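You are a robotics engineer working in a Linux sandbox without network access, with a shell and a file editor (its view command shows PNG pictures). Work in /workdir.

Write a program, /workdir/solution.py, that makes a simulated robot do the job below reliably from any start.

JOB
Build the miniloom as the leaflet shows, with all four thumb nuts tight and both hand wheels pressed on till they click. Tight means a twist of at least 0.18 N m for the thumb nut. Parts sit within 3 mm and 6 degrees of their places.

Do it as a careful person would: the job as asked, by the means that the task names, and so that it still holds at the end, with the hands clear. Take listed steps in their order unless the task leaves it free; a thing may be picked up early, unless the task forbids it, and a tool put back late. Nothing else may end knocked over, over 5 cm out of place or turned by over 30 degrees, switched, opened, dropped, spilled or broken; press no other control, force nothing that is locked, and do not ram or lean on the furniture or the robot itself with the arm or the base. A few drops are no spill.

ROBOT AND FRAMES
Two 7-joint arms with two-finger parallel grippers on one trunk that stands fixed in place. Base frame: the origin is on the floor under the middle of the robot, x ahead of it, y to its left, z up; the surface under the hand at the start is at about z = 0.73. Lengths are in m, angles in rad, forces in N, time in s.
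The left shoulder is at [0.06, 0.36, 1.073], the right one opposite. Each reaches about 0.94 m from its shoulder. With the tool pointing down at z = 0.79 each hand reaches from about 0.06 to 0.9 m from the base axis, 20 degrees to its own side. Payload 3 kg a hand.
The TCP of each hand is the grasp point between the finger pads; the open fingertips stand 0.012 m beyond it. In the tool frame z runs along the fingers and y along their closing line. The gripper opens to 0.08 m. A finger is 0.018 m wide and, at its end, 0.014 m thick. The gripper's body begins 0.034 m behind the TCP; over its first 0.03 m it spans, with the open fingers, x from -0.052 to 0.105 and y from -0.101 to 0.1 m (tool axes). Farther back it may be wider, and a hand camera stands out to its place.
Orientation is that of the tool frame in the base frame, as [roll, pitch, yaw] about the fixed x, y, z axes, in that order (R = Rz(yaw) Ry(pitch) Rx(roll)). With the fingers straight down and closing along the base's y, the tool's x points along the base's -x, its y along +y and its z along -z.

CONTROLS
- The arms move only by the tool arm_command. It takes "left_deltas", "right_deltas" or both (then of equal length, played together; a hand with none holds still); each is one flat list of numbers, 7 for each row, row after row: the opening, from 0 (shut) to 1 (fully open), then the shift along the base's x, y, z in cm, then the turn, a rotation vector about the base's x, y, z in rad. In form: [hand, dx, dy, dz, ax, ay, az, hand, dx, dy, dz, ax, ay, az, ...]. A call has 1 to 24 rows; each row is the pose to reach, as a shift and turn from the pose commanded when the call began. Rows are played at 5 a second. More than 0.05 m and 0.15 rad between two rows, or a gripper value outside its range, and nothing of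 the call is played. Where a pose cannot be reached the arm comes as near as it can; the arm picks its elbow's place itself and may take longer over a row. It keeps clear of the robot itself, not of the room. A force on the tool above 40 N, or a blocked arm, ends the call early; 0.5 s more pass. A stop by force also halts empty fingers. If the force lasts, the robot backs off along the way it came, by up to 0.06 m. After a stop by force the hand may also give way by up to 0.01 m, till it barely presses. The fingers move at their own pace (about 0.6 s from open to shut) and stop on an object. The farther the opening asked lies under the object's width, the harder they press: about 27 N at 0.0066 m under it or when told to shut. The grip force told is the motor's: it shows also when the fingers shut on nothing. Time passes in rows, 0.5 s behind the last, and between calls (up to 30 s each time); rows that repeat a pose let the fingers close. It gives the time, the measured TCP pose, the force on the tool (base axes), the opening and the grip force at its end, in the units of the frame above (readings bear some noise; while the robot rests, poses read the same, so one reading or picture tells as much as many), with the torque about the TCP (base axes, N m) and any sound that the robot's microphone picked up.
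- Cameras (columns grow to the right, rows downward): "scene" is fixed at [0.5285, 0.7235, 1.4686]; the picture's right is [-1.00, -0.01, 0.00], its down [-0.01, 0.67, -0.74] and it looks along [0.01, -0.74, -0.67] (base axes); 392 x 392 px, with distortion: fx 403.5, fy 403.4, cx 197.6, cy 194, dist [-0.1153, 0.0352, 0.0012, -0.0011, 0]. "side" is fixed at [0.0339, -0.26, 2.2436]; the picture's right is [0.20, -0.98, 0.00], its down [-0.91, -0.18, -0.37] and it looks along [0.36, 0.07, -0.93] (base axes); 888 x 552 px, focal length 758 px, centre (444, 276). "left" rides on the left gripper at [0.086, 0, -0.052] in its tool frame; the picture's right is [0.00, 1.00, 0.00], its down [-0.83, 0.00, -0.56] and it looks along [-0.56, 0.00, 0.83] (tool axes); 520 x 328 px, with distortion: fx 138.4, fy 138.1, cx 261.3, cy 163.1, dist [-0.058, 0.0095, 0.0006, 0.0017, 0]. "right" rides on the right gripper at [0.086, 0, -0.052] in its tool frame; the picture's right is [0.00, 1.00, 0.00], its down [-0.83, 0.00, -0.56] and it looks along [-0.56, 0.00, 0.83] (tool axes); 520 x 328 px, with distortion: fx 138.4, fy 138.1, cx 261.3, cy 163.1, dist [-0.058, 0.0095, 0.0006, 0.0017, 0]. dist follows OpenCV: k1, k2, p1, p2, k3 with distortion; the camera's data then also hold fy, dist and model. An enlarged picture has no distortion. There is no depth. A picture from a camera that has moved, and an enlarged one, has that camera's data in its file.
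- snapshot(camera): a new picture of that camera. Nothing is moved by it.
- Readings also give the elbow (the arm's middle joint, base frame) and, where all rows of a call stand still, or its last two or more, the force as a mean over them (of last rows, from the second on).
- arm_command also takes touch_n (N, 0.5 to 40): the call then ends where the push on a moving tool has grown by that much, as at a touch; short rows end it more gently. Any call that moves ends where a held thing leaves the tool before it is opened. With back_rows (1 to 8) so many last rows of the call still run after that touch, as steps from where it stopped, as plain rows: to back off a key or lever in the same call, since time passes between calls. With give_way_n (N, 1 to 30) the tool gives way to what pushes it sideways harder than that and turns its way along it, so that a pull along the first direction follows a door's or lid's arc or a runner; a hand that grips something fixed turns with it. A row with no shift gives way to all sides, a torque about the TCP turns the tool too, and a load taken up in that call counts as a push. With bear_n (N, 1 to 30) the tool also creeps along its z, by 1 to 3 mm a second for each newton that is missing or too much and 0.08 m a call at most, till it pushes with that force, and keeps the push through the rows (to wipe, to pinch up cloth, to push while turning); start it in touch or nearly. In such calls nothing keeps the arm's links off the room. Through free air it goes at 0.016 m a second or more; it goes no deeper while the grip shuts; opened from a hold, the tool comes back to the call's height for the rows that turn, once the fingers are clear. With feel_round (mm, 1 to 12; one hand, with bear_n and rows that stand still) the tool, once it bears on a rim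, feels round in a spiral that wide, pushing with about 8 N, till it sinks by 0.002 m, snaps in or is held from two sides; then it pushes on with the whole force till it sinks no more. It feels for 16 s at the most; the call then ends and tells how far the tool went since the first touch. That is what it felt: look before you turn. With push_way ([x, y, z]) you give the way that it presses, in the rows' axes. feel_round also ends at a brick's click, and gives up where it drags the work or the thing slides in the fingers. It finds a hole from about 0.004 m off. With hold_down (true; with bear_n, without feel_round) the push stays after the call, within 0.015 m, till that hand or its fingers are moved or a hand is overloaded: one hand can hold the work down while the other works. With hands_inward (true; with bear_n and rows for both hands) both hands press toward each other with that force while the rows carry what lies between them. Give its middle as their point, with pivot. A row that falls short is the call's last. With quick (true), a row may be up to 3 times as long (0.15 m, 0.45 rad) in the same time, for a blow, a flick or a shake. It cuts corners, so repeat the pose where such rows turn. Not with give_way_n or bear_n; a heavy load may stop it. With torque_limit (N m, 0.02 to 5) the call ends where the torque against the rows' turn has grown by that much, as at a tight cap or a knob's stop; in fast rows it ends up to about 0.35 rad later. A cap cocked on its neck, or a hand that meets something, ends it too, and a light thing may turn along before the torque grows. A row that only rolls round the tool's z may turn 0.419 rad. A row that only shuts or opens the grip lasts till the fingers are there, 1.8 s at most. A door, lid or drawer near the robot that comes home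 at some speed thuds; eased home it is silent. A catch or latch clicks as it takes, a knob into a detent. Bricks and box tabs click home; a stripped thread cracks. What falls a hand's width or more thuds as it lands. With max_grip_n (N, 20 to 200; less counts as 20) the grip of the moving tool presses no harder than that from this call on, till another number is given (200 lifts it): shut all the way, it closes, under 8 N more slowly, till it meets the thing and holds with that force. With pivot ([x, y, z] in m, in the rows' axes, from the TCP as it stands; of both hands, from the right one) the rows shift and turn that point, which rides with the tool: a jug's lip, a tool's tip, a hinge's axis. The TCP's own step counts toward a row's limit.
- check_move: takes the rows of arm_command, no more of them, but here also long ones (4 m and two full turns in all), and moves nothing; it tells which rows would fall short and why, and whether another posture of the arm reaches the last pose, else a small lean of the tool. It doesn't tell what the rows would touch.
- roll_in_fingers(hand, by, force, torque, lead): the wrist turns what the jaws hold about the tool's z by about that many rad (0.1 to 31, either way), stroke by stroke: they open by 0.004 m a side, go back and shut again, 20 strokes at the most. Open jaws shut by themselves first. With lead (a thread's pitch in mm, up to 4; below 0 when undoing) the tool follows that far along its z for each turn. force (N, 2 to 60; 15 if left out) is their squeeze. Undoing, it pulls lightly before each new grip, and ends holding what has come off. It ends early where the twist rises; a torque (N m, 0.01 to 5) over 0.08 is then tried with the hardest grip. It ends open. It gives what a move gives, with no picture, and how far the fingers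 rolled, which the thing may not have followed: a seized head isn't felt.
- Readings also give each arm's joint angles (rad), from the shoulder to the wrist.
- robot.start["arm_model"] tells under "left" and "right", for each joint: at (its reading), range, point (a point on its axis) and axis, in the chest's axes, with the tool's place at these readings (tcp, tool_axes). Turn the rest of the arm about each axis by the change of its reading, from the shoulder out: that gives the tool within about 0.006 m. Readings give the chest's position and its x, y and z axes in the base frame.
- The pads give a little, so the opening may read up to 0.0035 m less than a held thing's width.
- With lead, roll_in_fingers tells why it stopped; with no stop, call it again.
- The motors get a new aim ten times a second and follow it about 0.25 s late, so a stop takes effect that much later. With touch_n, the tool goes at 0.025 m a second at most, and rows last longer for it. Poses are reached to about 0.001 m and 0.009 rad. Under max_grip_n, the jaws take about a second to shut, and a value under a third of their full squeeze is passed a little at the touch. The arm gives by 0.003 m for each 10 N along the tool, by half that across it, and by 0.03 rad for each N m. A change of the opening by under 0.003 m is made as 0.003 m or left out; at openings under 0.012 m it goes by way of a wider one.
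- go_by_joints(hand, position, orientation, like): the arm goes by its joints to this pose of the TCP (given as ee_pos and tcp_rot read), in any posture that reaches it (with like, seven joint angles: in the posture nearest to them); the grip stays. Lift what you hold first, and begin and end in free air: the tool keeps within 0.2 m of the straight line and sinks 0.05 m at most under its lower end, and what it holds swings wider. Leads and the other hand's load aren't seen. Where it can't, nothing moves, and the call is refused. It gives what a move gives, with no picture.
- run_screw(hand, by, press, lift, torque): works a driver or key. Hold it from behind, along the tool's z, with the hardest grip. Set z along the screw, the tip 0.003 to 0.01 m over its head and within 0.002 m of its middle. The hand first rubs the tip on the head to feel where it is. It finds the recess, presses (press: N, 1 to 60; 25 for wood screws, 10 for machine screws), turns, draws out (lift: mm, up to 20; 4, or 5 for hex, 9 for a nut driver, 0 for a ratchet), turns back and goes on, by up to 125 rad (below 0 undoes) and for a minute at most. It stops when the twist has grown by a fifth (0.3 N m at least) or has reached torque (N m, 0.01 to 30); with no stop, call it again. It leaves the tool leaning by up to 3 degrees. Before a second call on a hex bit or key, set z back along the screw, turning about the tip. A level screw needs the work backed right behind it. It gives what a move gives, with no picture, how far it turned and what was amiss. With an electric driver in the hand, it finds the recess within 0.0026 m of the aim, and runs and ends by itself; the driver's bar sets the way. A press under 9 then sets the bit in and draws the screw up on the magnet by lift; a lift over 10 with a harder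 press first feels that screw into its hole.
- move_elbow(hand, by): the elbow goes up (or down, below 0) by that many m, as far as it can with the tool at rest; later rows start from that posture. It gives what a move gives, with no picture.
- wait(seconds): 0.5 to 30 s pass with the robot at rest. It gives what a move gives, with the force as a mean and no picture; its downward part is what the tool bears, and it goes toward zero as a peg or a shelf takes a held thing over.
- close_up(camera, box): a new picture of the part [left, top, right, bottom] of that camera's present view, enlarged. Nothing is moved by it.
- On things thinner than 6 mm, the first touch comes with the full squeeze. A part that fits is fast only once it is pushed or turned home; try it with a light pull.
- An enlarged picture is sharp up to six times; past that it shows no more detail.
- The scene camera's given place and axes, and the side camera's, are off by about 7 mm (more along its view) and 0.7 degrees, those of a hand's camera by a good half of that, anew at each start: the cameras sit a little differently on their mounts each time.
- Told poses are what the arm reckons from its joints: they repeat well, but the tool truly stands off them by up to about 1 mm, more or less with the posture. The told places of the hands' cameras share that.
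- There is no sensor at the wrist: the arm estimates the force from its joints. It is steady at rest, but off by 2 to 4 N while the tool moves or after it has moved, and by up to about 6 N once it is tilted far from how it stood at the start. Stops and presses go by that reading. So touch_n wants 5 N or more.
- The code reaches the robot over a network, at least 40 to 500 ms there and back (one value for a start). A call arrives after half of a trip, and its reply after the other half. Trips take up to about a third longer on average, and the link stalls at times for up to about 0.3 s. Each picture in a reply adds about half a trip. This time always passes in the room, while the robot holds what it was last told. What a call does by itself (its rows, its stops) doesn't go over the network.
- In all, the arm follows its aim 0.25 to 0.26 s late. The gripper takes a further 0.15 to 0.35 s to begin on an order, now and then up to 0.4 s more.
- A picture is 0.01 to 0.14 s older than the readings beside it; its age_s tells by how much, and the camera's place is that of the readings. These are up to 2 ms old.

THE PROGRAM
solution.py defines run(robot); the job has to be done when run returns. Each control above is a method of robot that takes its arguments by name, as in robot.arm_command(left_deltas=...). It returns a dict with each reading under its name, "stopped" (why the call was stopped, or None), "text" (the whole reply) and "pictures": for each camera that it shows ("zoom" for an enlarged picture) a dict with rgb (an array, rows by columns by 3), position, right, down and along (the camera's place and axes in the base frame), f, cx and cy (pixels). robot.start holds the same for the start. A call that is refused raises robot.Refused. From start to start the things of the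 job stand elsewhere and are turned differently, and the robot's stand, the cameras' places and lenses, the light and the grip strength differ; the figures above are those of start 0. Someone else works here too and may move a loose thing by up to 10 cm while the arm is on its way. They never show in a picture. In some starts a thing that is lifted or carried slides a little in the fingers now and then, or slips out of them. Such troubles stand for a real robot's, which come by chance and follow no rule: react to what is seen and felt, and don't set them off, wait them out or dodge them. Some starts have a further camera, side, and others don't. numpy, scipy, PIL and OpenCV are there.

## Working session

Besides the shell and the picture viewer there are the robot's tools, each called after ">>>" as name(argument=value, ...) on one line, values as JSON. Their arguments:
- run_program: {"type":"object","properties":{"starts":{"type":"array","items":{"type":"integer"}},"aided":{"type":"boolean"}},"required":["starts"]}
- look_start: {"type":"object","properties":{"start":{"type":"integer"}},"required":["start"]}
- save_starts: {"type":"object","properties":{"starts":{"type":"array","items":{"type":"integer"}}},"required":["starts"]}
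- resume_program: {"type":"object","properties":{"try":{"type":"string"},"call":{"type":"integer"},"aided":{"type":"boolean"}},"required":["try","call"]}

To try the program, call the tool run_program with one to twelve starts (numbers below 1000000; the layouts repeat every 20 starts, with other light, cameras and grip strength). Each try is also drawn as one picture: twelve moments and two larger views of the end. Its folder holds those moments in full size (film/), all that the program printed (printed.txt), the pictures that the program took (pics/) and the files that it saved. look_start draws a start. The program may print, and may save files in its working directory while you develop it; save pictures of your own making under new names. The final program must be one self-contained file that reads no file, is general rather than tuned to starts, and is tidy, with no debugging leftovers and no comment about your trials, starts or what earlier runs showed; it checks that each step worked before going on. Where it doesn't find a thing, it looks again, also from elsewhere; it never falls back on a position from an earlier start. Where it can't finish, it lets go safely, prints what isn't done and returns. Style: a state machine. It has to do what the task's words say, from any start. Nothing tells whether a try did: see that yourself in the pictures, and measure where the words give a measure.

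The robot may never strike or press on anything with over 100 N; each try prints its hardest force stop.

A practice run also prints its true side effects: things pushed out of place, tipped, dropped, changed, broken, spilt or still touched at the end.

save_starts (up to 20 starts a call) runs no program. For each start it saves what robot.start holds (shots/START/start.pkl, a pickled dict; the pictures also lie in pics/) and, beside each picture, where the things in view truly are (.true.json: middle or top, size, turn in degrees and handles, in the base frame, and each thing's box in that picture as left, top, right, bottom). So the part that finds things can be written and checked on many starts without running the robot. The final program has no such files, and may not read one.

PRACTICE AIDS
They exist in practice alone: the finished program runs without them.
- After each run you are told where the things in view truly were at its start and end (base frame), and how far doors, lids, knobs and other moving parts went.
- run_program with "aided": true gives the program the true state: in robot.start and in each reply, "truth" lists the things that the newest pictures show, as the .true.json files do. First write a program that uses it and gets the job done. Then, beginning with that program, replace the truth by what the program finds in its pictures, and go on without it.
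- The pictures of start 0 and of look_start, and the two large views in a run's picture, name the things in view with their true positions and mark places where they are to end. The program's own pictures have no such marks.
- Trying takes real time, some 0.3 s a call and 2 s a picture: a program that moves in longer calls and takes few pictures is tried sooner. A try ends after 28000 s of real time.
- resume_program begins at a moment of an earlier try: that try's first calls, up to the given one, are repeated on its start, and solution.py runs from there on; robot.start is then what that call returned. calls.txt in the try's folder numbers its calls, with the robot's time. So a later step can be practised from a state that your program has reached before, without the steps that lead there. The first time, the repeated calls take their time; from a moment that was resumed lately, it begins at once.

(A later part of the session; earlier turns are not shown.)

```bash
cd /workdir && cat src/c_vision* src/d_arm*
```

```text
# ---------------------------------------------------------------- pictures

CONTRAST = np.array([[0.33, 0.34, 0.33], [1.2, -1.2, 0], [0.3, 0.3, -0.6]], np.float32)


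def tints(rgb):
    """Two logarithmic colour ratios and the brightness, each against the green table top."""
    logs = np.log(cv2.GaussianBlur(rgb, (0, 0), 0.8) + 6)
    tint = np.dstack([logs[..., 0] - logs[..., 1], logs[..., 1] - logs[..., 2], logs[..., :2].max(-1)])
    green = (tint[..., 0] < -0.08) & (tint[..., 1] > 0.12)
    table = np.median(tint[green], 0) if green.mean() > 0.02 else np.array([-0.25, 0.3, 4.9])
    return (tint - table).astype(np.float32)


class View:
    """A picture with its camera. `mount` corrects the told place of the camera."""

    def __init__(self, picture, mount=None, blockers=()):
        self.rgb = np.asarray(picture['rgb'], np.float32)
        self.contrast = cv2.GaussianBlur(self.rgb @ CONTRAST.T, (0, 0), 0.7)
        self.tint = tints(self.rgb)
        axes = np.array([picture[name] for name in ('right', 'down', 'along')], float).T
        self.told = pose(picture['position'], Rotation.from_matrix(axes).as_matrix())
        self.focal = np.array([picture['f'], picture.get('fy', picture['f'])], float)
        self.centre = np.array([picture['cx'], picture['cy']], float) - 0.5
        self.dist = np.asarray(picture.get('dist', np.zeros(5)), float)
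        self.blockers = list(blockers)
        self.remount(np.eye(4) if mount is None else mount)

    def remount(self, mount):
        self.camera = self.told @ mount
        self.eye = self.camera[:3, 3]

    def project(self, points):
        """Pixels of the points, and whether they lie in the picture."""
        local = carry(inverse(self.camera), points)
        flat = local[..., :2] / np.maximum(local[..., 2:], 1e-3)
        square = np.minimum((flat ** 2).sum(-1, keepdims=True), 6)
        pixels = flat * (1 + self.dist[0] * square + self.dist[1] * square ** 2) * self.focal + self.centre
        size = np.array(self.rgb.shape[1::-1])
        return pixels, (local[..., 2] > 0.02) & ((pixels > 2) & (pixels < size - 3)).all(-1)

    def unhidden(self, points, bodies):
        free = np.ones(len(points), bool)
        for shape, frame in list(bodies) + self.blockers:
            into = inverse(frame)
            free[free] = ~shape.hides(carry(into, self.eye), carry(into, points[free]), 0.5 * MM)
        return free


def sample(image, pixels):
    pixels = np.asarray(pixels, np.float32)
    return cv2.remap(image, pixels[..., 0], pixels[..., 1], cv2.INTER_LINEAR, borderMode=cv2.BORDER_REPLICATE)


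class Edges:
    """The edge points of one body that one view shows, to be matched with the picture."""

    def __init__(self, view, shape, frame, others):
        self.view, self.shape = view, shape
        index, outline = shape.edges_seen_from(carry(inverse(frame), view.eye))
        points = carry(frame, shape.points[index])
        keep = view.project(points)[1]
        keep[keep] = view.unhidden(points[keep], others)
        self.index, self.outline = index[keep], outline[keep]

    def match(self, frame, reach):
        """For each point: its place, the way across its edge, how far off (m) the picture's
        edge lies that way, the size of a pixel there, and the edge's strength."""
        view = self.view
        points = carry(frame, self.shape.points[self.index])
        tangents = self.shape.tangents[self.index] @ frame[:3, :3].T
        across = unit(np.cross(tangents, points - view.eye))
        pixels = view.project(points)[0]
        along = unit(view.project(points + 1e-4 * tangents)[0] - pixels)
        normal = along[:, ::-1] * (1, -1)
        scale = ((view.project(points + 1e-4 * across)[0] - pixels) * normal).sum(1) / 1e-4
        normal, scale = normal * np.sign(scale)[:, None], np.maximum(np.abs(scale), 1)
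        span = np.clip(reach * scale, 2, 40)
        steps = np.arange(-np.ceil(span.max()) - 2, np.ceil(span.max()) + 3)
        line = pixels[:, None] + steps[None, :, None] * normal[:, None]
        profile = sum(sample(view.contrast, line + side * along[:, None]) for side in (-1.0, 0.0, 1.0)) / 3
        slope = length(profile[:, 2:] - profile[:, :-2])
        slope /= profile[:, :, 0].mean(1, keepdims=True) + 40
        before, middle, after, steps = slope[:, :-2], slope[:, 1:-1], slope[:, 2:], steps[2:-2]
        peaks = (middle >= before) & (middle > after) & (np.abs(steps) <= span[:, None])
        best = np.argmax(peaks * np.sqrt(middle) * np.exp(-(steps / span[:, None]) ** 2), 1)
        pick = np.arange(len(best)), best
        bend = np.minimum(before[pick] + after[pick] - 2 * middle[pick], -1e-9)
        offset = steps[best] + np.clip(0.5 * (before[pick] - after[pick]) / bend, -0.5, 0.5)
        return points, across, offset / scale, 1 / scale, middle[pick] * peaks[pick]

    def equations(self, frame, reach):
        """Points, ways across, misses and their weights."""
        points, across, miss, pixel, strength = self.match(frame, reach)
        trust = np.clip(strength / 0.1 - 0.2, 0, 1) * np.where(self.outline, 1, 0.3)
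        return points, across, miss, trust / (pixel ** 2 + (0.5 * MM) ** 2)


def robust_step(rows, miss, weight, scale, stiffness, strayed):
    """A least-squares step that sheds outliers; a prior pulls back what has strayed."""
    step = np.zeros(rows.shape[1])
    for width in (2 * scale, scale, scale, scale):
        share = weight / (1 + ((miss - rows @ step) / width) ** 2) ** 2
        weighted = rows * share[:, None]
        step = np.linalg.solve(weighted.T @ rows + np.diag(stiffness), weighted.T @ miss - stiffness * strayed)
    return step


class Fit:
    """The outcome of fitting shapes to pictures. `quality` is the share of their outline
    that the pictures confirm, `weakest` that share for the worst confirmed direction."""

    def __init__(self, frame, matches):
        self.frame, self.quality, self.weakest, self.count = frame, 0.0, 0.0, 0
        if not matches:
            return
        _, across, miss, pixel, strength = (np.concatenate(column) for column in zip(*matches))
        self.count = len(miss)
        if self.count < 10:
            return
        good = np.clip(strength / 0.06 - 0.5, 0, 1) * np.exp(-(miss / (0.6 * MM + 0.6 * pixel)) ** 4)
        self.quality = good.mean()
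        bearing = (across @ frame[:3, :3]) ** 2
        self.weakest = ((good @ bearing + 0.3) / (bearing.sum(0) + 0.6)).min()


def fit(members, frame, views, others, freedom, reaches, axes=np.eye(3), expected=None):
    """Fits rigidly joined (shape, place) members to the views, starting at `frame`.
    `freedom` is the spread allowed (3 x mm, 3 x degrees, along `axes`) about `expected`;
    `reaches` are the search widths (mm), round by round."""
    expected = frame if expected is None else expected
    stiffness = 1 / np.r_[np.array(freedom[:3]) * MM, np.radians(freedom[3:])] ** 2
    both = np.kron(np.eye(2), axes)

    def gather():
        placed = [(shape, frame @ place) for shape, place in members]
        found = [(Edges(view, *placed[i], placed[:i] + placed[i + 1:] + list(others)), members[i][1])
                 for view in views for i in range(len(members))]
        return [(edges, place) for edges, place in found if len(edges.index)]

    seen, seen_at = gather(), frame
    for reach in reaches:
        if not seen:
            break
        points, across, miss, weight = (np.concatenate(column) for column in zip(
            *[edges.equations(frame @ place, reach * MM) for edges, place in seen]))
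        rows = np.hstack([across, np.cross(points - frame[:3, 3], across)]) @ both
        step = robust_step(rows, miss, 0.3 * weight, max(0.4 * reach, 0.5) * MM, stiffness,
                           step_between(expected, frame) @ both)
        frame = nudged(frame, both @ step)
        if length(step_between(seen_at, frame) * (1, 1, 1, 0.05, 0.05, 0.05)) > 3 * MM:
            seen, seen_at = gather(), frame
    return Fit(frame, [[column[edges.outline] for column in edges.match(frame @ place, 2 * MM)]
                       for edges, place in seen])


def fit_mount(views, plate):
    """Finds how a hand's camera truly sits, and the plate, from views with the wrist turned.
    Returns how well the worst view agrees, the mount and the plate."""
    mount, expected = np.eye(4), plate
    stiffness = 1 / np.array([0.02, 0.02, 1e-5, 1e-5, 1e-5, 0.1] + [0.004] * 3 + [0.007] * 3) ** 2
    for reach in np.geomspace(22, 1.5, 14):
        rows, misses, weights = [], [], []
        for view in views:
            view.remount(mount)
            points, across, miss, weight = Edges(view, SHAPES['base'], plate, ()).equations(plate, reach * MM)
            told = view.told[:3, :3]
            rows.append(np.hstack([across, np.cross(points - plate[:3, 3], across),
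                                   -across @ told, -np.cross(points - view.eye, across) @ told]))
            misses.append(miss)
            weights.append(weight)
        step = robust_step(np.vstack(rows), np.concatenate(misses), 0.1 * np.concatenate(weights),
                           0.5 * reach * MM, stiffness,
                           np.r_[step_between(expected, plate), step_between(np.eye(4), mount)])
        plate, mount = nudged(plate, step[:6]), nudged(mount, step[6:])
    return min(fit([(SHAPES['base'], ALONE)], plate, [view], (), [1] * 6, ()).quality for view in views), mount, plate


def likeness(tint, kind):
    red, green, red_spread, green_spread = COLOURS[kind]
    return np.exp(-0.5 * (((tint[..., 0] - red) / red_spread) ** 2 + ((tint[..., 1] - green) / green_spread) ** 2))


def cover(view, bodies, grow=0):
    """The pixels that the bodies take up in the view."""
    mask = np.zeros(view.rgb.shape[:2], np.uint8)
    for shape, frame in bodies:
        for solid in shape.solids:
            corners = carry(frame, solid.corners)
            corners = corners[carry(inverse(view.camera), corners)[:, 2] > 0.01]
            if len(corners) > 2:
                cv2.fillConvexPoly(mask, cv2.convexHull(np.int32(np.round(view.project(corners)[0]))), 1)
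    change = cv2.dilate if grow > 0 else cv2.erode
    return change(mask, np.ones((2 * abs(grow) + 1,) * 2, np.uint8)) > 0


def colour_match(kind, frame, views, others):
    """How well the pixels that a part would take up have its colour, from 0 to 1."""
    scores = []
    for view in views:
        own = cover(view, [(SHAPES[kind], frame)], -1)
        if own.any():
            shown = own & ~cover(view, list(others) + view.blockers)
            scores.append(likeness(view.tint[shown if shown.sum() > 0.2 * own.sum() else own], kind))
    return float(np.concatenate(scores).mean()) if scores else 0.0


class Search:
    """Looks for parts of a given kind in a set of views, round a place on the table."""

    CELL = 2 * MM

    def __init__(self, views, low, high):
        self.views = views
        self.xs, self.ys = (np.arange(a, b, self.CELL) for a, b in zip(low, high))

    def occupancy(self, kind, height, known):
        """For each cell at that height: the share of views that show the kind's colour there."""
        points = np.dstack([*np.meshgrid(self.xs, self.ys, indexing='ij'), np.full((len(self.xs), len(self.ys)), height)])
        total, count = 0.05, 0.25
        for view in self.views:
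            pixels, inside = view.project(points)
            free = ~cover(view, list(known) + view.blockers, 1)
            layers = sample(np.dstack([likeness(view.tint, kind) * free, free]).astype(np.float32), pixels)
            total, count = total + layers[..., 0] * inside, count + layers[..., 1] * inside
        return (total / count).astype(np.float32)

    def candidates(self, kind, lie, floor, known, count):
        """The likeliest poses, with scores, of a part that rests on the floor the way `lie` turns it."""
        shape = SHAPES[kind]
        corners = shape.corners @ lie.T
        bottom, top = corners[:, 2].min(), corners[:, 2].max()
        radius = length(corners[:, :2]).max()
        half = int(radius / self.CELL) + 6
        flat = np.dstack(np.meshgrid(*[np.arange(-half, half + 1) * self.CELL] * 2, indexing='ij'))

        def section(level):
            return shape.distance(np.dstack([flat, np.full(flat.shape[:2], level)]) @ lie) < 0

        levels = bottom + (top - bottom) * np.linspace(0.9, 0.1, 9)
        areas = np.array([section(level).sum() for level in levels])
        level = levels[np.argmax(areas > 0.8 * areas.max())]
        inside = section(level)
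        gap = ndimage.distance_transform_edt(~inside)
        ring = (gap > 1) & (gap <= 4)
        template = (inside / inside.sum() - ring / ring.sum()).astype(np.float32)
        occupied = self.occupancy(kind, floor + level - bottom, known)
        yaws = np.linspace(0, 180, int(np.clip(radius / (2.2 * MM), 8, 60)), endpoint=False)
        scores = np.array([cv2.filter2D(occupied, -1, cv2.warpAffine(
            template, cv2.getRotationMatrix2D((half, half), yaw, 1), template.shape)) for yaw in yaws])
        best, found = scores.max(0), []
        for _ in range(count):
            i, j = np.unravel_index(np.argmax(best), best.shape)
            if best[i, j] < 0.15:
                break
            rotation = turn(Z * np.radians(yaws[np.argmax(scores[:, i, j])])) @ lie
            found.append((float(best[i, j]), pose((self.xs[i], self.ys[j], floor - bottom), rotation)))
            cells = np.dstack([*np.meshgrid(self.xs, self.ys, indexing='ij'), np.full(best.shape, floor + level - bottom)])
            best[shape.distance(carry(inverse(found[-1][1]), cells)) < 8 * MM] = 0
        return found


# ---------------------------------------------------------------- the arms

SHOULDERS = {'left': np.array([0.06, 0.36, 1.073]), 'right': np.array([0.06, -0.36, 1.073])}
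SIDES = {'left': 1, 'right': -1}
PARKED = {'left': pose((0.32, 0.70, 1.12), DOWN), 'right': pose((0.42, -0.56, 1.14), DOWN)}
WRIST_MIDDLE, WRIST_SWING = -0.785, 2.7
FLANGE = 0.207


def reach_margin(hand, tool):
    """How far (m) a tool pose lies inside the arm's reach; the wrist's roll counts 0.1 m a radian."""
    out = (tool[:3, 3] - FLANGE * tool[:3, 2] - SHOULDERS[hand]) @ tool[:3, :3]
    span = np.hypot(out[2], np.hypot(out[0], out[1]) - 0.088)
    roll = wrap(SIDES[hand] * np.arctan2(-out[1], -out[0]) - WRIST_MIDDLE)
    return min(0.71 - span, 0.5 * (span - 0.215), 0.1 * (WRIST_SWING - abs(roll)))


def lean_and_yaw(hand, tool):
    """Splits a tool pose into a lean and a yaw, the yaw counted the way the wrist can go."""
    along = tool[:3, 2]
    lean = unit(np.cross(-Z, along)) * np.arccos(np.clip(-along[2], -1, 1))
    level = turn(-lean) @ tool[:3, :3] @ DOWN
    out = tool[:3, 3] - FLANGE * along - SHOULDERS[hand]
    middle = np.arctan2(out[1], out[0]) + SIDES[hand] * WRIST_MIDDLE
    return lean, middle + wrap(np.arctan2(level[1, 0], level[0, 0]) - middle)


def between(hand, first, second, stride, swing=0.13):
    """Poses from the first (left out) to the second in even steps."""
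    (lean0, yaw0), (lean1, yaw1) = lean_and_yaw(hand, first), lean_and_yaw(hand, second)
    if abs(wrap(yaw1 - yaw0)) < 0.1 and length(second[:2, 3] - first[:2, 3]) < 0.05:
        yaw1 = yaw0 + wrap(yaw1 - yaw0)
    shift = second[:3, 3] - first[:3, 3]
    count = int(np.ceil(max(length(shift) / stride, np.hypot(length(lean1 - lean0), yaw1 - yaw0) / swing, 1e-3)))
    return [pose(first[:3, 3] + share * shift,
                 turn(lean0 + share * (lean1 - lean0)) @ turn(Z * (yaw0 + share * (yaw1 - yaw0))) @ DOWN)
            for share in np.arange(1, count + 1) / count]


def through(hand, corners, stride, swing=0.13, dwell=0):
    """Even steps through the corners (the first left out), repeating each corner `dwell` times."""
    return [step for first, second in zip(corners, corners[1:])
            for step in between(hand, first, second, stride, swing) + [second] * dwell]


class Arm:
    """One arm with its gripper and camera. Moves count from the measured pose, which evens out sag."""

    def __init__(self, robot, hand):
        self.robot, self.hand = robot, hand
        self.opening, self.mount, self.sounds = FULL_OPENING, np.eye(4), ''
        self.read(robot.start)
        self.lens = View(robot.start['pictures'][hand])
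        self.lens_tool = self.pose

    def read(self, reply):
        """Takes in a reply and returns why its call was stopped, or None."""
        self.sounds += ' '.join(line for line in reply['text'].splitlines() if line.startswith('heard'))
        self.joints = np.array(reply[self.hand + '_joint angles'])
        self.roll = SIDES[self.hand] * (WRIST_MIDDLE - self.joints[6])
        self.pose = pose(reply[self.hand + '_ee_pos'],
                         Rotation.from_euler('xyz', reply[self.hand + '_tcp_rot']).as_matrix())
        self.width = reply[self.hand + '_grip_width']
        self.force, self.torque = (np.array(reply[self.hand + name]) for name in ('_force', '_wrist_torque'))
        return reply.get('stopped')

    def rows(self, origin, poses):
        rows, last = [], np.zeros(3)
        for step in (step_between(origin, target) for target in poses):
            last = min((step[3:] + whole * 2 * np.pi * unit(step[3:]) for whole in (0, -1, 1)),
                       key=lambda rotation: length(rotation - last))
            rows += [self.opening / FULL_OPENING, *(100 * step[:3]), *last]
        return {self.hand + '_deltas': [float(value) for value in rows]}

    def play(self, poses, **options):
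        """Runs through the poses and returns why it stopped short, or None."""
        origin = self.pose
        for first in range(0, len(poses), 22):
            batch = poses[first:first + 22]
            stopped = self.read(self.robot.arm_command(**self.rows(origin, batch), **options))
            origin = batch[-1]
            if stopped:
                return stopped
            if length(step_between(origin, self.pose) * (1, 1, 1, 0.2, 0.2, 0.2)) > 0.025:
                return 'the arm fell short'
        return None

    def move(self, *corners, stride=0.04, **options):
        return self.play(through(self.hand, [self.pose, *corners], stride, dwell=1), **options)

    def twist(self, angle, sink=0.0, swing=0.41, **options):
        """Lowers the upright tool by `sink`, then turns it clockwise as seen from above."""
        steps = np.linspace(0, -angle, int(abs(angle) / swing) + 2)
        return self.play([nudged(self.pose, np.r_[-sink * Z, step * Z]) for step in steps], **options)

    def straighten(self):
        """In free air: brings the elbow back over the line from shoulder to wrist, if it has wandered off."""
        if abs(self.joints[2]) > 0.4:
            out, like = carry(self.pose, -FLANGE * Z) - SHOULDERS[self.hand], self.joints.copy()
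            like[[0, 1, 2, 4]] = -SIDES[self.hand] * np.arctan2(out[1], out[0]), like[1] * np.cos(like[2]), 0, 0
            with contextlib.suppress(self.robot.Refused):
                self.read(self.robot.go_by_joints(
                    hand=self.hand, position=self.pose[:3, 3].tolist(), like=like.tolist(),
                    orientation=Rotation.from_matrix(self.pose[:3, :3]).as_euler('xyz').tolist()))

    def can_follow(self, corners):
        steps = through(self.hand, [self.pose, *corners], 1.0, 1.2)
        try:
            return 'fall short' not in self.robot.check_move(**self.rows(self.pose, steps[:24]))['text']
        except self.robot.Refused:
            return False

    def grip(self, opening):
        self.opening = min(opening, FULL_OPENING)
        self.play([self.pose] * 4)

    def look(self, points=None, window=None):
        """A view enlarged to the window or to the points; with neither, the whole picture."""
        if points is not None:
            pixels = self.lens.project(carry(self.lens_tool @ inverse(self.pose), points))[0]
            size = np.array(self.lens.rgb.shape[1::-1])
            low = np.clip(pixels.min(0) - 12, 0, size - 70)
            window = np.r_[low, np.clip(pixels.max(0) + 12, low + 70, size)]
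        if window is None:
            reply = self.robot.snapshot(camera=self.hand)
        else:
            reply = self.robot.close_up(camera=self.hand, box=[int(value) for value in window])
        picture = reply['pictures'][self.hand if window is None else 'zoom']
        return View(picture, self.mount, [(fingers(round(self.width / MM)), self.pose), (PALM_BODY, self.pose)])
```

```bash
cd /workdir && cat src/e_bench* src/f_plan* src/g_find*
```

```text
# ---------------------------------------------------------------- what stands where

class Body:
    """A thing of a known kind at a known pose. It unpacks as (shape, frame)."""

    def __init__(self, kind, frame, seat=None):
        self.kind, self.shape, self.frame, self.seat = kind, SHAPES[kind], frame, seat

    def __iter__(self):
        return iter((self.shape, self.frame))

    @property
    def centre(self):
        return self.frame[:3, 3]

    @property
    def corners(self):
        return carry(self.frame, self.shape.corners)

    @property
    def skin(self):
        return carry(self.frame, self.shape.skin)


class Bench:
    """All that is known of the table: the plate, what stays put, and the loose and the fitted parts."""

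    def __init__(self, plate):
        self.plate = Body('base', plate)
        self.origin = pose(plate[:3, 3])
        self.fixed = [Body(kind, self.origin @ place) for kind, place in RESTS + SURROUNDINGS]
        self.loose, self.fitted = [], []
        self.low, self.high = plate[:2, 3] + TABLE_LOW, plate[:2, 3] + TABLE_HIGH

    def bodies(self, *without):
        return [body for body in [self.plate] + self.fixed + self.fitted + self.loose if body not in without]

    def move_plate(self, frame):
        self.plate.frame = frame
        for part in self.fitted:
            part.frame = frame @ part.seat

    def free_seats(self, kind):
        taken = [part.seat[:3, 3] for part in self.fitted if part.kind == kind]
        return [seat for seat in SEATS[kind] if all(length(seat[:3, 3] - place) > 0.03 for place in taken)]

    def next_kind(self):
        return next((kind for kind in SEATS if self.free_seats(kind)), None)

    def unfound(self, kind):
        return len(self.free_seats(kind)) - sum(part.kind == kind for part in self.loose)

    def when_due(self, kind):
        """The bodies that can't be moved aside when it is this kind's turn."""
        earlier = itertools.takewhile(lambda other: other != kind, SEATS)
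        return [self.plate] + self.fixed + self.fitted + [
            Body(other, self.plate.frame @ seat) for other in earlier for seat in self.free_seats(other)]

    def over_plate(self, point):
        return (np.abs(carry(inverse(self.plate.frame), point)[:2]) < (0.13, 0.11)).all()


class Relief:
    """A height map of some bodies, for finding free ground and the height to travel at."""

    CELL = 5 * MM
    CORNER, SIZE = np.array([-0.1, -1.2]), (300, 480)

    def __init__(self, bodies):
        points = np.vstack([body.skin for body in bodies])
        heights = np.full(self.SIZE, TABLE_Z)
        np.maximum.at(heights, self.cells(points), points[:, 2])
        self.heights, self.padded = ndimage.grey_closing(heights, 4), ndimage.maximum_filter(heights, 9)

    def cells(self, points):
        cells = np.clip(np.round((points[..., :2] - self.CORNER) / self.CELL), 0, np.subtract(self.SIZE, 1))
        return cells[..., 0].astype(int), cells[..., 1].astype(int)

    def room(self, floor):
        """For each cell: how far the ground round it is level at that height."""
        return ndimage.distance_transform_edt(np.abs(self.heights - floor) < 2.5 * MM) * self.CELL

    def route(self, hand, start, goal, load=()):
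        """The corners of a way up, across and down that clears everything, or None.
        `load` holds the points of what the hand carries, in the tool's frame."""
        points = np.vstack([PALM.skin, fingers(30).skin, fingers(80).skin, *load])
        routes = []
        for pulls in itertools.product((0, 0.5, 1), repeat=2):
            turns = [shifted(end, X * pull * (np.clip(end[0, 3], 0.45, 0.5) - end[0, 3]))
                     for end, pull in zip((start, goal), pulls)]
            flat = [start] + [corner for corner, pull in zip(turns, pulls) if pull] + [goal]
            height = max(self.height_for(step, points) for step in [start] + through(hand, flat, 0.025))
            corners = [shifted(corner, Z * max(height - corner[2, 3], 0)) for corner in flat]
            least = min(reach_margin(hand, start), reach_margin(hand, goal), 0) - 0.003
            if all(reach_margin(hand, step) > least for step in through(hand, corners, 0.025)[1:]):
                routes.append((height + 0.01 * sum(pulls), corners + [goal]))
                if height < TABLE_Z + 0.25:
                    break
        return min(routes, key=lambda route: route[0])[1] if routes else None

    def height_for(self, tool, points):
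        points = carry(tool, points)
        return tool[2, 3] + (self.padded[self.cells(points)] - points[:, 2]).max() + 0.025


# ---------------------------------------------------------------- choosing the next move

# For the long parts (mm): width, level of the fingertips, places along the part for the fingers, and
# where along the tool's x the part's middle is best held, so that the camera looks down on its end.
LONG_GRIPS = {
    'frame': (16, 44, (20, 34, 48, 82), 20),
    'stretcher': (12, -17, (0, 20, 40, 55, 70, 85), -20),
    'beam': (26, -10, (10, 25, 40, 50, 60, 70), -10),
    'keeper': (16, -3.3, (15, 30, 45, 60, 75, 90, 105, 118), -30),
    'rail': (24, -4, (12, 28, 44, 60, 74, 86, 98), -12),
    'heddle': (8, -16, (5, 25, 45, 65), -25),
}
FINGER_ROOM, PALM_ROOM, AMPLE_ROOM = 1 * MM, 4 * MM, 6 * MM
EASY, FEASIBLE = 5.0, 99.0


class Grasp:
    """A way to hold a part: `tool` is the tool's pose in the part's frame."""

    def __init__(self, rotation, tips, width, cost):
        tilt = abs(rotation[2, 0])
        self.tool = pose((np.array(tips) + 9 * tilt * Z) * MM, rotation) @ at(0, 0, -12)
        self.width, self.cost = width, cost


def tool_turned(yaw, pitch):
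    return turn(Z * np.radians(yaw)) @ turn(Y * np.radians(pitch)) @ DOWN


@functools.lru_cache(maxsize=None)
def grasps(kind):
    """The ways to hold a kind of part, the best first."""
    found = []
    if kind in LONG_GRIPS:
        width, level, places, best = LONG_GRIPS[kind]
        for place, side, yaw, pitch in itertools.product(places, BOTH, (0, 180), (0, 12, -12, 25, -25, 40, -40)):
            middle = side * place * (1 if yaw == 0 else -1)
            cost = abs(middle - best) / 50 + max(place - 55, 0) / 30 + abs(pitch) / 20
            found.append(Grasp(tool_turned(yaw, pitch), (side * place, 0, level), width, cost))
    elif kind == 'nut':
        for yaw, pitch in itertools.product(range(0, 360, 15), (0, 15, -15, 30, -30)):
            found.append(Grasp(tool_turned(yaw, pitch), (0, 0, -3.5), 26, abs(pitch) / 20))
    elif kind == 'block':
        for yaw, level, pitch in itertools.product(range(0, 360, 90), (26, 38), (0, 15, -15, 30, -30)):
            cost = abs(pitch) / 20 + (yaw % 180) / 180 + (level - 26) / 15
            found.append(Grasp(tool_turned(yaw, pitch), (0, 0, level), 36 if yaw % 180 else 16, cost))
    else:
        for roll, lean, yaw in itertools.product(range(-30, 31, 10), (30, 37, 44, 52, 60), (180, 0)):
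            rotation = turn(X * np.radians(roll)) @ turn(Y * np.radians(lean)) @ tool_turned(yaw, 0)
            found.append(Grasp(rotation, (0, 0, 0), 42, abs(roll) / 30 + (lean - 30) / 30 + (yaw == 0) * 2))
            found[-1].tool[:3, 3] = np.array([9, 0, 3.5]) * MM
    fitting = [grasp for grasp in found if PALM.distance(carry(inverse(grasp.tool), SHAPES[kind].skin)).min() > 3 * MM]
    return sorted(fitting, key=lambda grasp: grasp.cost)


def likenesses(kind):
    """The turns of a part that leave it as good as before."""
    if kind == 'wheel':
        return [pose(rotation=turn(X * np.radians(roll))) for roll in range(-30, 31, 10)]
    return [at(0, 0, 0, yaw) for yaw in range(0, 360, {'beam': 360, 'nut': 45}.get(kind, 180))]


def way_out(kind, frame):
    """The direction in which a part leaves its seat or rest."""
    return frame[:3, 0] if kind == 'wheel' else Z


class Site:
    """A place where a part lies or may go, among other bodies. It rates the grasps there."""

    def __init__(self, kind, frame, bodies, part=None, seat=None):
        self.kind, self.frame, self.bodies, self.part, self.seat = kind, frame, bodies, part, seat
        self.known = {}

    def crowd(self):
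        skins = [body.skin for body in self.bodies]
        points, owners = np.vstack(skins), np.repeat(np.arange(len(skins)), [len(skin) for skin in skins])
        near = length(points - self.frame[:3, 3]) < 0.25 + 0.6 * (points[:, 2] - TABLE_Z)
        near &= points[:, 2] > self.frame[2, 3] - 0.04
        return points[near], owners[near]

    def gaps(self, grasp):
        """For each body: how much room to spare it leaves the hand on its way in."""
        if grasp not in self.known:
            points, owners = self.crowd
            tool, gaps = self.frame @ grasp.tool, np.full(len(self.bodies), AMPLE_ROOM)
            out = 0.02 * way_out(self.kind, self.frame)
            for shift in (0 * out, out, out + 0.025 * Z):
                x, y, z = local = tool[:3, :3].T @ (points - tool[:3, 3] - shift).T
                close = (np.abs(y) < 0.113) & (x > -0.073) & (x < 0.12) & (z < 0.02)
                for shape, room, chosen in ((PALM, PALM_ROOM, close & (z < -0.023)),
                                            (fingers(grasp.width + 5), FINGER_ROOM, close & (np.abs(x) < 0.017))):
                    if chosen.any():
                        np.minimum.at(gaps, owners[chosen], shape.distance(local[:, chosen].T) - room)
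                if gaps.min() < 0:
                    break
            self.known[grasp] = gaps
        return self.known[grasp]

    def strain(self, hand, grasp):
        """What the grasp costs here apart from the neighbours; infinite where it can't be made."""
        tool = self.frame @ grasp.tool
        margin = reach_margin(hand, tool)
        tilted = self.seat is not None and (abs(tool[2, 1]) > 0.05 or self.kind == 'nut' and abs(tool[2, 0]) > 0.05)
        bracing = self.seat is not None and self.kind == 'wheel' and hand == 'left'
        if margin < 0 or tilted or bracing or carry(tool, PALM.corners)[:, 2].min() < TABLE_Z + 2 * PALM_ROOM:
            return np.inf
        return max(1 - margin / 0.03, 0) + 0.5 * length(tool[:3, 3] - SHOULDERS[hand])

    def cost(self, hand, grasp):
        strain = self.strain(hand, grasp)
        gap = self.gaps(grasp).min() if strain < np.inf else -1
        return strain + 1 - gap / AMPLE_ROOM if gap >= 0 else np.inf

    def usable(self, limit):
        return any(grasp.cost + self.cost(hand, grasp) < limit
                   for grasp in grasps(self.kind) if grasp.cost < limit for hand in SIDES)

    def opening(self, grasp):
        return (grasp.width + 5) * MM + max(self.gaps(grasp).min(), 0)


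class Transfer:
    """One pick and place."""

    def __init__(self, hand, grasp, source, target, cost):
        self.hand, self.grasp, self.source, self.target, self.cost = hand, grasp, source, target, cost
        self.part, self.kind = source.part, source.kind


class Planner:
    """Chooses the next transfer: a part to its seat, or something that must be moved first."""

    def __init__(self, bench):
        self.bench, self.barred = bench, []

    def bar(self, hand, tool):
        """Notes a tool pose that has not worked out."""
        self.barred.append((hand, tool))

    def is_barred(self, hand, tool):
        return any(hand == other and length(step_between(bad, tool) / ([0.008] * 3 + [0.1] * 3)) < 1
                   for other, bad in self.barred)

    def source(self, part, bodies=None):
        return Site(part.kind, part.frame, self.bench.bodies(part) if bodies is None else bodies, part)

    def seats(self, kind, seats=None):
        bench = self.bench
        bodies = bench.when_due(kind) + [part for part in bench.loose if part.kind != kind == bench.next_kind()]
        return [Site(kind, bench.plate.frame @ seat @ twist, bodies, seat=seat @ twist)
                for seat in seats or bench.free_seats(kind) for twist in likenesses(kind)]

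    def best(self, sources, targets, limit):
        """The cheapest transfer under the limit from any of the sources to any of the targets."""
        chosen = None
        for grasp, hand in itertools.product(grasps(sources[0].kind), SIDES):
            cost, ends = grasp.cost, []
            for sites in (sources, targets):
                rated = [(site.cost(hand, grasp), site) for site in sites
                         if cost < limit and not self.is_barred(hand, site.frame @ grasp.tool)]
                extra, site = min(rated, key=lambda pair: pair[0], default=(np.inf, None))
                cost, ends = cost + extra, ends + [site]
            if cost < limit:
                chosen, limit = Transfer(hand, grasp, *ends, cost), cost
        return chosen

    def spots(self, part):
        """Free places for a part, the likeliest first; each is a list of poses that differ only in their turn."""
        bench = self.bench
        if part.kind == 'heddle':
            rest = next(body for body in bench.fixed if body.kind == 'heddle rest')
            along = part.frame[:3, 0] * np.sign(part.frame[0, 0]) * (1, 1, 0)
            slides = [rest.centre[0] + offset - part.centre[0] for offset in (0.035, -0.035, 0.08, -0.08)]
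            return [[shifted(part.frame, along * slide)] for slide in slides if abs(slide) > 0.02]
        if part.kind in ('frame', 'wheel'):
            return []
        relief, rated = Relief(bench.bodies(part)), []
        grid = np.dstack(np.meshgrid(*map(np.arange, bench.low, bench.high - (0.2, 0), (0.01, 0.01)))).reshape(-1, 2)
        for floor, yaw in itertools.product((TABLE_Z, bench.plate.centre[2]), (0, 90)):
            points = grid[:, None] + carry(at(0, 0, 0, yaw), part.shape.skin[::5])[:, :2]
            room = np.minimum(relief.room(floor)[relief.cells(points)].min(1), 0.06)
            edge = np.minimum(points - bench.low, bench.high - points).min((1, 2))
            cost = length(grid - part.centre[:2]) + length(grid - bench.plate.centre[:2]) \
                - 10 * room - 5 * np.minimum(edge, 0.05) + 20 * (floor - TABLE_Z)
            rated += [(cost[i], np.r_[grid[i], floor - part.shape.corners[:, 2].min()], yaw)
                      for i in np.flatnonzero((room > 0.014) & (edge > 0.015))]
        chosen = []
        for _, place, yaw in sorted(rated, key=lambda spot: spot[0]):
            if all(length(place - other) > 0.045 or yaw != turned for other, turned in chosen):
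                chosen.append((place, yaw))
        return [[pose(place, turn(Z * np.radians(yaw + half))) for half in (0, 180)] for place, yaw in chosen]

    def set_aside(self, part, limit, suits=lambda body: True):
        """A transfer to a free place that suits, from which the part can later go to its seat.
        Failing that, one to a place from which the other hand can take it there."""
        source, kind = self.source(part), part.kind
        if not source.usable(limit):
            return None
        present, seats = self.bench.bodies(part), self.seats(kind)
        later = self.bench.when_due(kind) + [other for other in self.bench.loose if other is not part
                                             and list(SEATS).index(other.kind) >= list(SEATS).index(kind)]
        good, relays = [], []
        for frames in self.spots(part):
            sites = [Site(kind, frame, present) for frame in frames]
            final = [site for site in sites if not self.bench.over_plate(site.frame[:3, 3])
                     and suits(Body(kind, site.frame)) and self.best([Site(kind, site.frame, later)], seats, EASY - 1)]
            transfer = self.best([source], final, limit)
            if transfer:
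                return transfer
            good, relays = good + final, relays + [sites]
        for sites in relays if good else ():
            transfer = self.best([source], sites, limit)
            if transfer and self.best([transfer.target], good[:12], EASY - 1):
                return transfer
        return None

    def make_room(self, sources, targets, limit, depth=1):
        """A transfer that takes a neighbour out of the way of a grasp at one of the sources."""
        groups = {}
        for source, grasp, hand in itertools.product(sources, grasps(sources[0].kind), SIDES):
            cost = grasp.cost + source.strain(hand, grasp)
            if cost < limit - 1 and not self.is_barred(hand, source.frame @ grasp.tool):
                blockers = tuple(body for body, gap in zip(source.bodies, source.gaps(grasp)) if gap < 0)
                if blockers and all(body in self.bench.loose for body in blockers) and (
                        not targets or any(cost + target.cost(hand, grasp) < limit - 1 for target in targets)):
                    groups.setdefault((source, blockers), []).append(grasp)
        ordered = sorted(groups, key=lambda key: len(key[1]))[:5]
        for source, blockers in ordered:
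            def suits(body):
                site = Site(source.kind, source.frame, [body])
                return any(site.gaps(grasp)[0] >= AMPLE_ROOM / 2 for grasp in groups[source, blockers])

            for blocker in blockers:
                transfer = self.set_aside(blocker, limit, suits)
                if transfer:
                    return transfer
        for blocker in dict.fromkeys(body for _, blockers in ordered for body in blockers) if depth else ():
            transfer = self.make_room([self.source(blocker)], (), limit, depth - 1)
            if transfer:
                return transfer
        return None

    def shut_in(self):
        """The loose parts that lie on the plate, or that the growing loom would put out of the hands' reach."""
        bench = self.bench
        return [part for part in bench.loose if part.kind not in ('frame', 'wheel', 'heddle', bench.next_kind())
                and (bench.over_plate(part.centre) or not self.source(part, bench.when_due(part.kind)).usable(EASY - 1))]

    def opening_move(self, sources, shut_in):
        """The frame and seat that leave the most of those parts in reach for the moment."""
        choices = []
        for source, seat in itertools.product(sources, self.bench.free_seats('frame')):
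            transfer = self.best([source], self.seats('frame', [seat]), FEASIBLE)
            if transfer:
                after = [Body('frame', transfer.target.frame)]
                freed = sum(self.source(part, self.bench.bodies(part, source.part) + after).usable(EASY)
                            for part in shut_in)
                choices.append((transfer.cost - 10 * freed, transfer))
        return min(choices, key=lambda choice: choice[0], default=(0, None))[1]

    def proposals(self, kind):
        shut_in = self.shut_in()
        sources, seats = [self.source(part) for part in self.bench.loose if part.kind == kind], self.seats(kind)
        for part in shut_in:
            yield self.set_aside(part, FEASIBLE if self.bench.fitted else EASY)
        if kind == 'frame' and shut_in:
            yield self.opening_move(sources, shut_in)
        for limit in (EASY, FEASIBLE):
            yield self.best(sources, seats, limit)
            for source in sources:
                yield self.set_aside(source.part, limit)
            yield self.make_room(sources, seats, limit)
            yield self.make_room(sources, (), limit)

    def next_transfer(self, kind):
        return next(filter(None, self.proposals(kind)), None)


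# ---------------------------------------------------------------- finding things

def redness(view, points):
    """The red tint at the points (the table has none), and whether the view takes them in."""
    pixels, inside = view.project(points)
    return sample(view.tint[..., 0], pixels.reshape(len(points), -1, 2)).reshape(inside.shape), inside


def find_leaflet(views, origin):
    """The leaflet behind the plate, by the outline of its foot against the table."""
    def band(inset):
        foot = [(inset, y, 0) for y in np.linspace(-190, 190, 12)]
        return np.array(foot + [(0.42 * z, s * (210 - inset), z) for s in BOTH for z in range(15, 90, 15)]) * MM

    places = np.mgrid[0.16:0.27:0.005, -0.2:0.2:0.007, 0:1].reshape(3, -1).T + origin[:3, 3] - PLATE * MM * Z
    rated = []
    for yaw in range(-9, 10):
        score = 0
        for view, sign in itertools.product(views, BOTH):
            red, inside = redness(view, places[:, None] + carry(at(0, 0, 0, yaw), band(6 * sign)))
            score = score + sign * (np.sign(red - 0.13) * inside).sum(1)
        rated.append((score.max(), pose(places[score.argmax()]) @ at(0, 0, 0, yaw)))
    return Body('leaflet', max(rated, key=lambda pair: pair[0])[1])


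def tip_first(frame, views, others):
    """A beam's pose, turned about if its long tip shows at the other end."""
    evidence = []
    for side in BOTH:
        points, reds = carry(frame, np.outer([103, 105, 107], X * side * MM)), []
        for view in views:
            red, inside = redness(view, points)
            beyond = view.eye + (points - view.eye) * ((view.eye[2] - TABLE_Z) / (view.eye[2] - points[:, 2:]))
            if (inside & view.unhidden(beyond, others)).all():
                reds.append(red.mean())
        evidence.append(np.median(reds) if reds else 0.1)
    return frame if evidence[0] >= evidence[1] else frame @ at(0, 0, 0, 180)


def locate(kind, frame, views, others, spread):
    """Fits a resting part near `frame`, within `spread` mm; returns how sure that is (0 to 1), and its pose."""
    radius = length(SHAPES[kind].corners).max()
    freedom = (spread, spread, 0.5, 0.01, 0.01, np.degrees(1.5 * spread * MM / radius))
    found = fit([(SHAPES[kind], ALONE)], frame, views, others, freedom, np.geomspace(0.8 * spread, 1.5, 5))
    colour = colour_match(kind, found.frame, views, others)
    return min(found.quality, found.weakest + 0.12, colour + 0.2), found.frame


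def overlaps(body, others):
    points = body.skin[::3]
    return any(length(other.centre - body.centre) < 0.45
               and other.shape.distance(carry(inverse(other.frame), points)).min() < -3.5 * MM for other in others)


def find_parts(bench, views, low, high):
    """Adds to the bench the missing parts that the views show within the bounds."""
    search = Search(views, np.maximum(low, bench.low - 0.02), np.minimum(high, bench.high + 0.06))
    for bar, kind in itertools.product((0.62, 0.48), sorted(SEATS, key=lambda kind: -len(SHAPES[kind].skin))):
        if bench.unfound(kind) <= 0:
            continue
        known, rated = bench.bodies(), []
        for _, frame in search.candidates(kind, np.eye(3), TABLE_Z, known, bench.unfound(kind) + 5):
            nearest = sorted(views, key=lambda view: length(view.eye - frame[:3, 3]) - view.project(frame[:3, 3])[1])[:4]
            for yaw in (0, 45, 90, 135) if kind == 'block' else (0,):
                start = frame @ at(0, 0, 0, yaw)
                sure, found = locate(kind, start, nearest, known, 8)
                if kind == 'beam':
                    sure, found = locate(kind, tip_first(found, nearest, known), nearest, known, 4)
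                rated.append((sure, Body(kind, found)))
        for sure, part in sorted(rated, key=lambda pair: -pair[0]):
            if sure > bar and bench.unfound(kind) > 0 and not overlaps(part, bench.bodies()):
                bench.loose.append(part)


def fit_loom(bench, views, spread):
    """Fits the plate together with the parts that sit firmly on it."""
    firm = [part for part in bench.fitted if part.kind in ('frame', 'keeper', 'block')]
    members = [(bench.plate.shape, ALONE)] + [(part.shape, part.seat) for part in firm]
    others = [body for body in bench.bodies(bench.plate, *firm) if length(body.centre - bench.plate.centre) < 0.22]
    return fit(members, bench.plate.frame, views, others, (spread, spread, 1, 0.2, 0.2, spread / 3),
               np.geomspace(spread, 1, 6), expected=levelled(bench.plate.frame))


def levelled(plate):
    return pose((*plate[:2, 3], TABLE_Z + PLATE * MM), turn(Z * np.arctan2(plate[1, 0], plate[0, 0])))


def fit_held(part, held, tool, views, others):
    """Fits a part in the fingers; `held` is its pose in the tool's frame as last known.
    If that no longer matches, the ways it can slide between the pads are tried."""
    def attempt(slide_x, slide_z, pitch, freedom, reaches):
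        start = tool @ pose(np.array([slide_x, 0, slide_z]) * MM, turn(Y * np.radians(pitch)))
        return fit([(part.shape, held)], start, views, others, freedom, reaches, tool[:3, :3])

    def merit(found):
        return found.quality + found.weakest

    best = attempt(0, 0, 0, (1.5, 0.7, 1, 0.3, 1, 0.4), (2.5, 2, 1.5, 1, 1))
    if merit(best) < (1.2 if part.kind in LONG_GRIPS else 0.0):
        tries = [attempt(*slide, (4, 0.7, 3, 0.3, 4, 0.4), (4, 3, 2, 1.5, 1))
                 for slide in itertools.product((0, -6, 6), (0, 5), (0, -5, 5, -11, 11))]
        slid = max(tries, key=merit)
        best = slid if merit(slid) > merit(best) + 0.1 else best
    best.frame = inverse(tool) @ best.frame @ held
    return best
```

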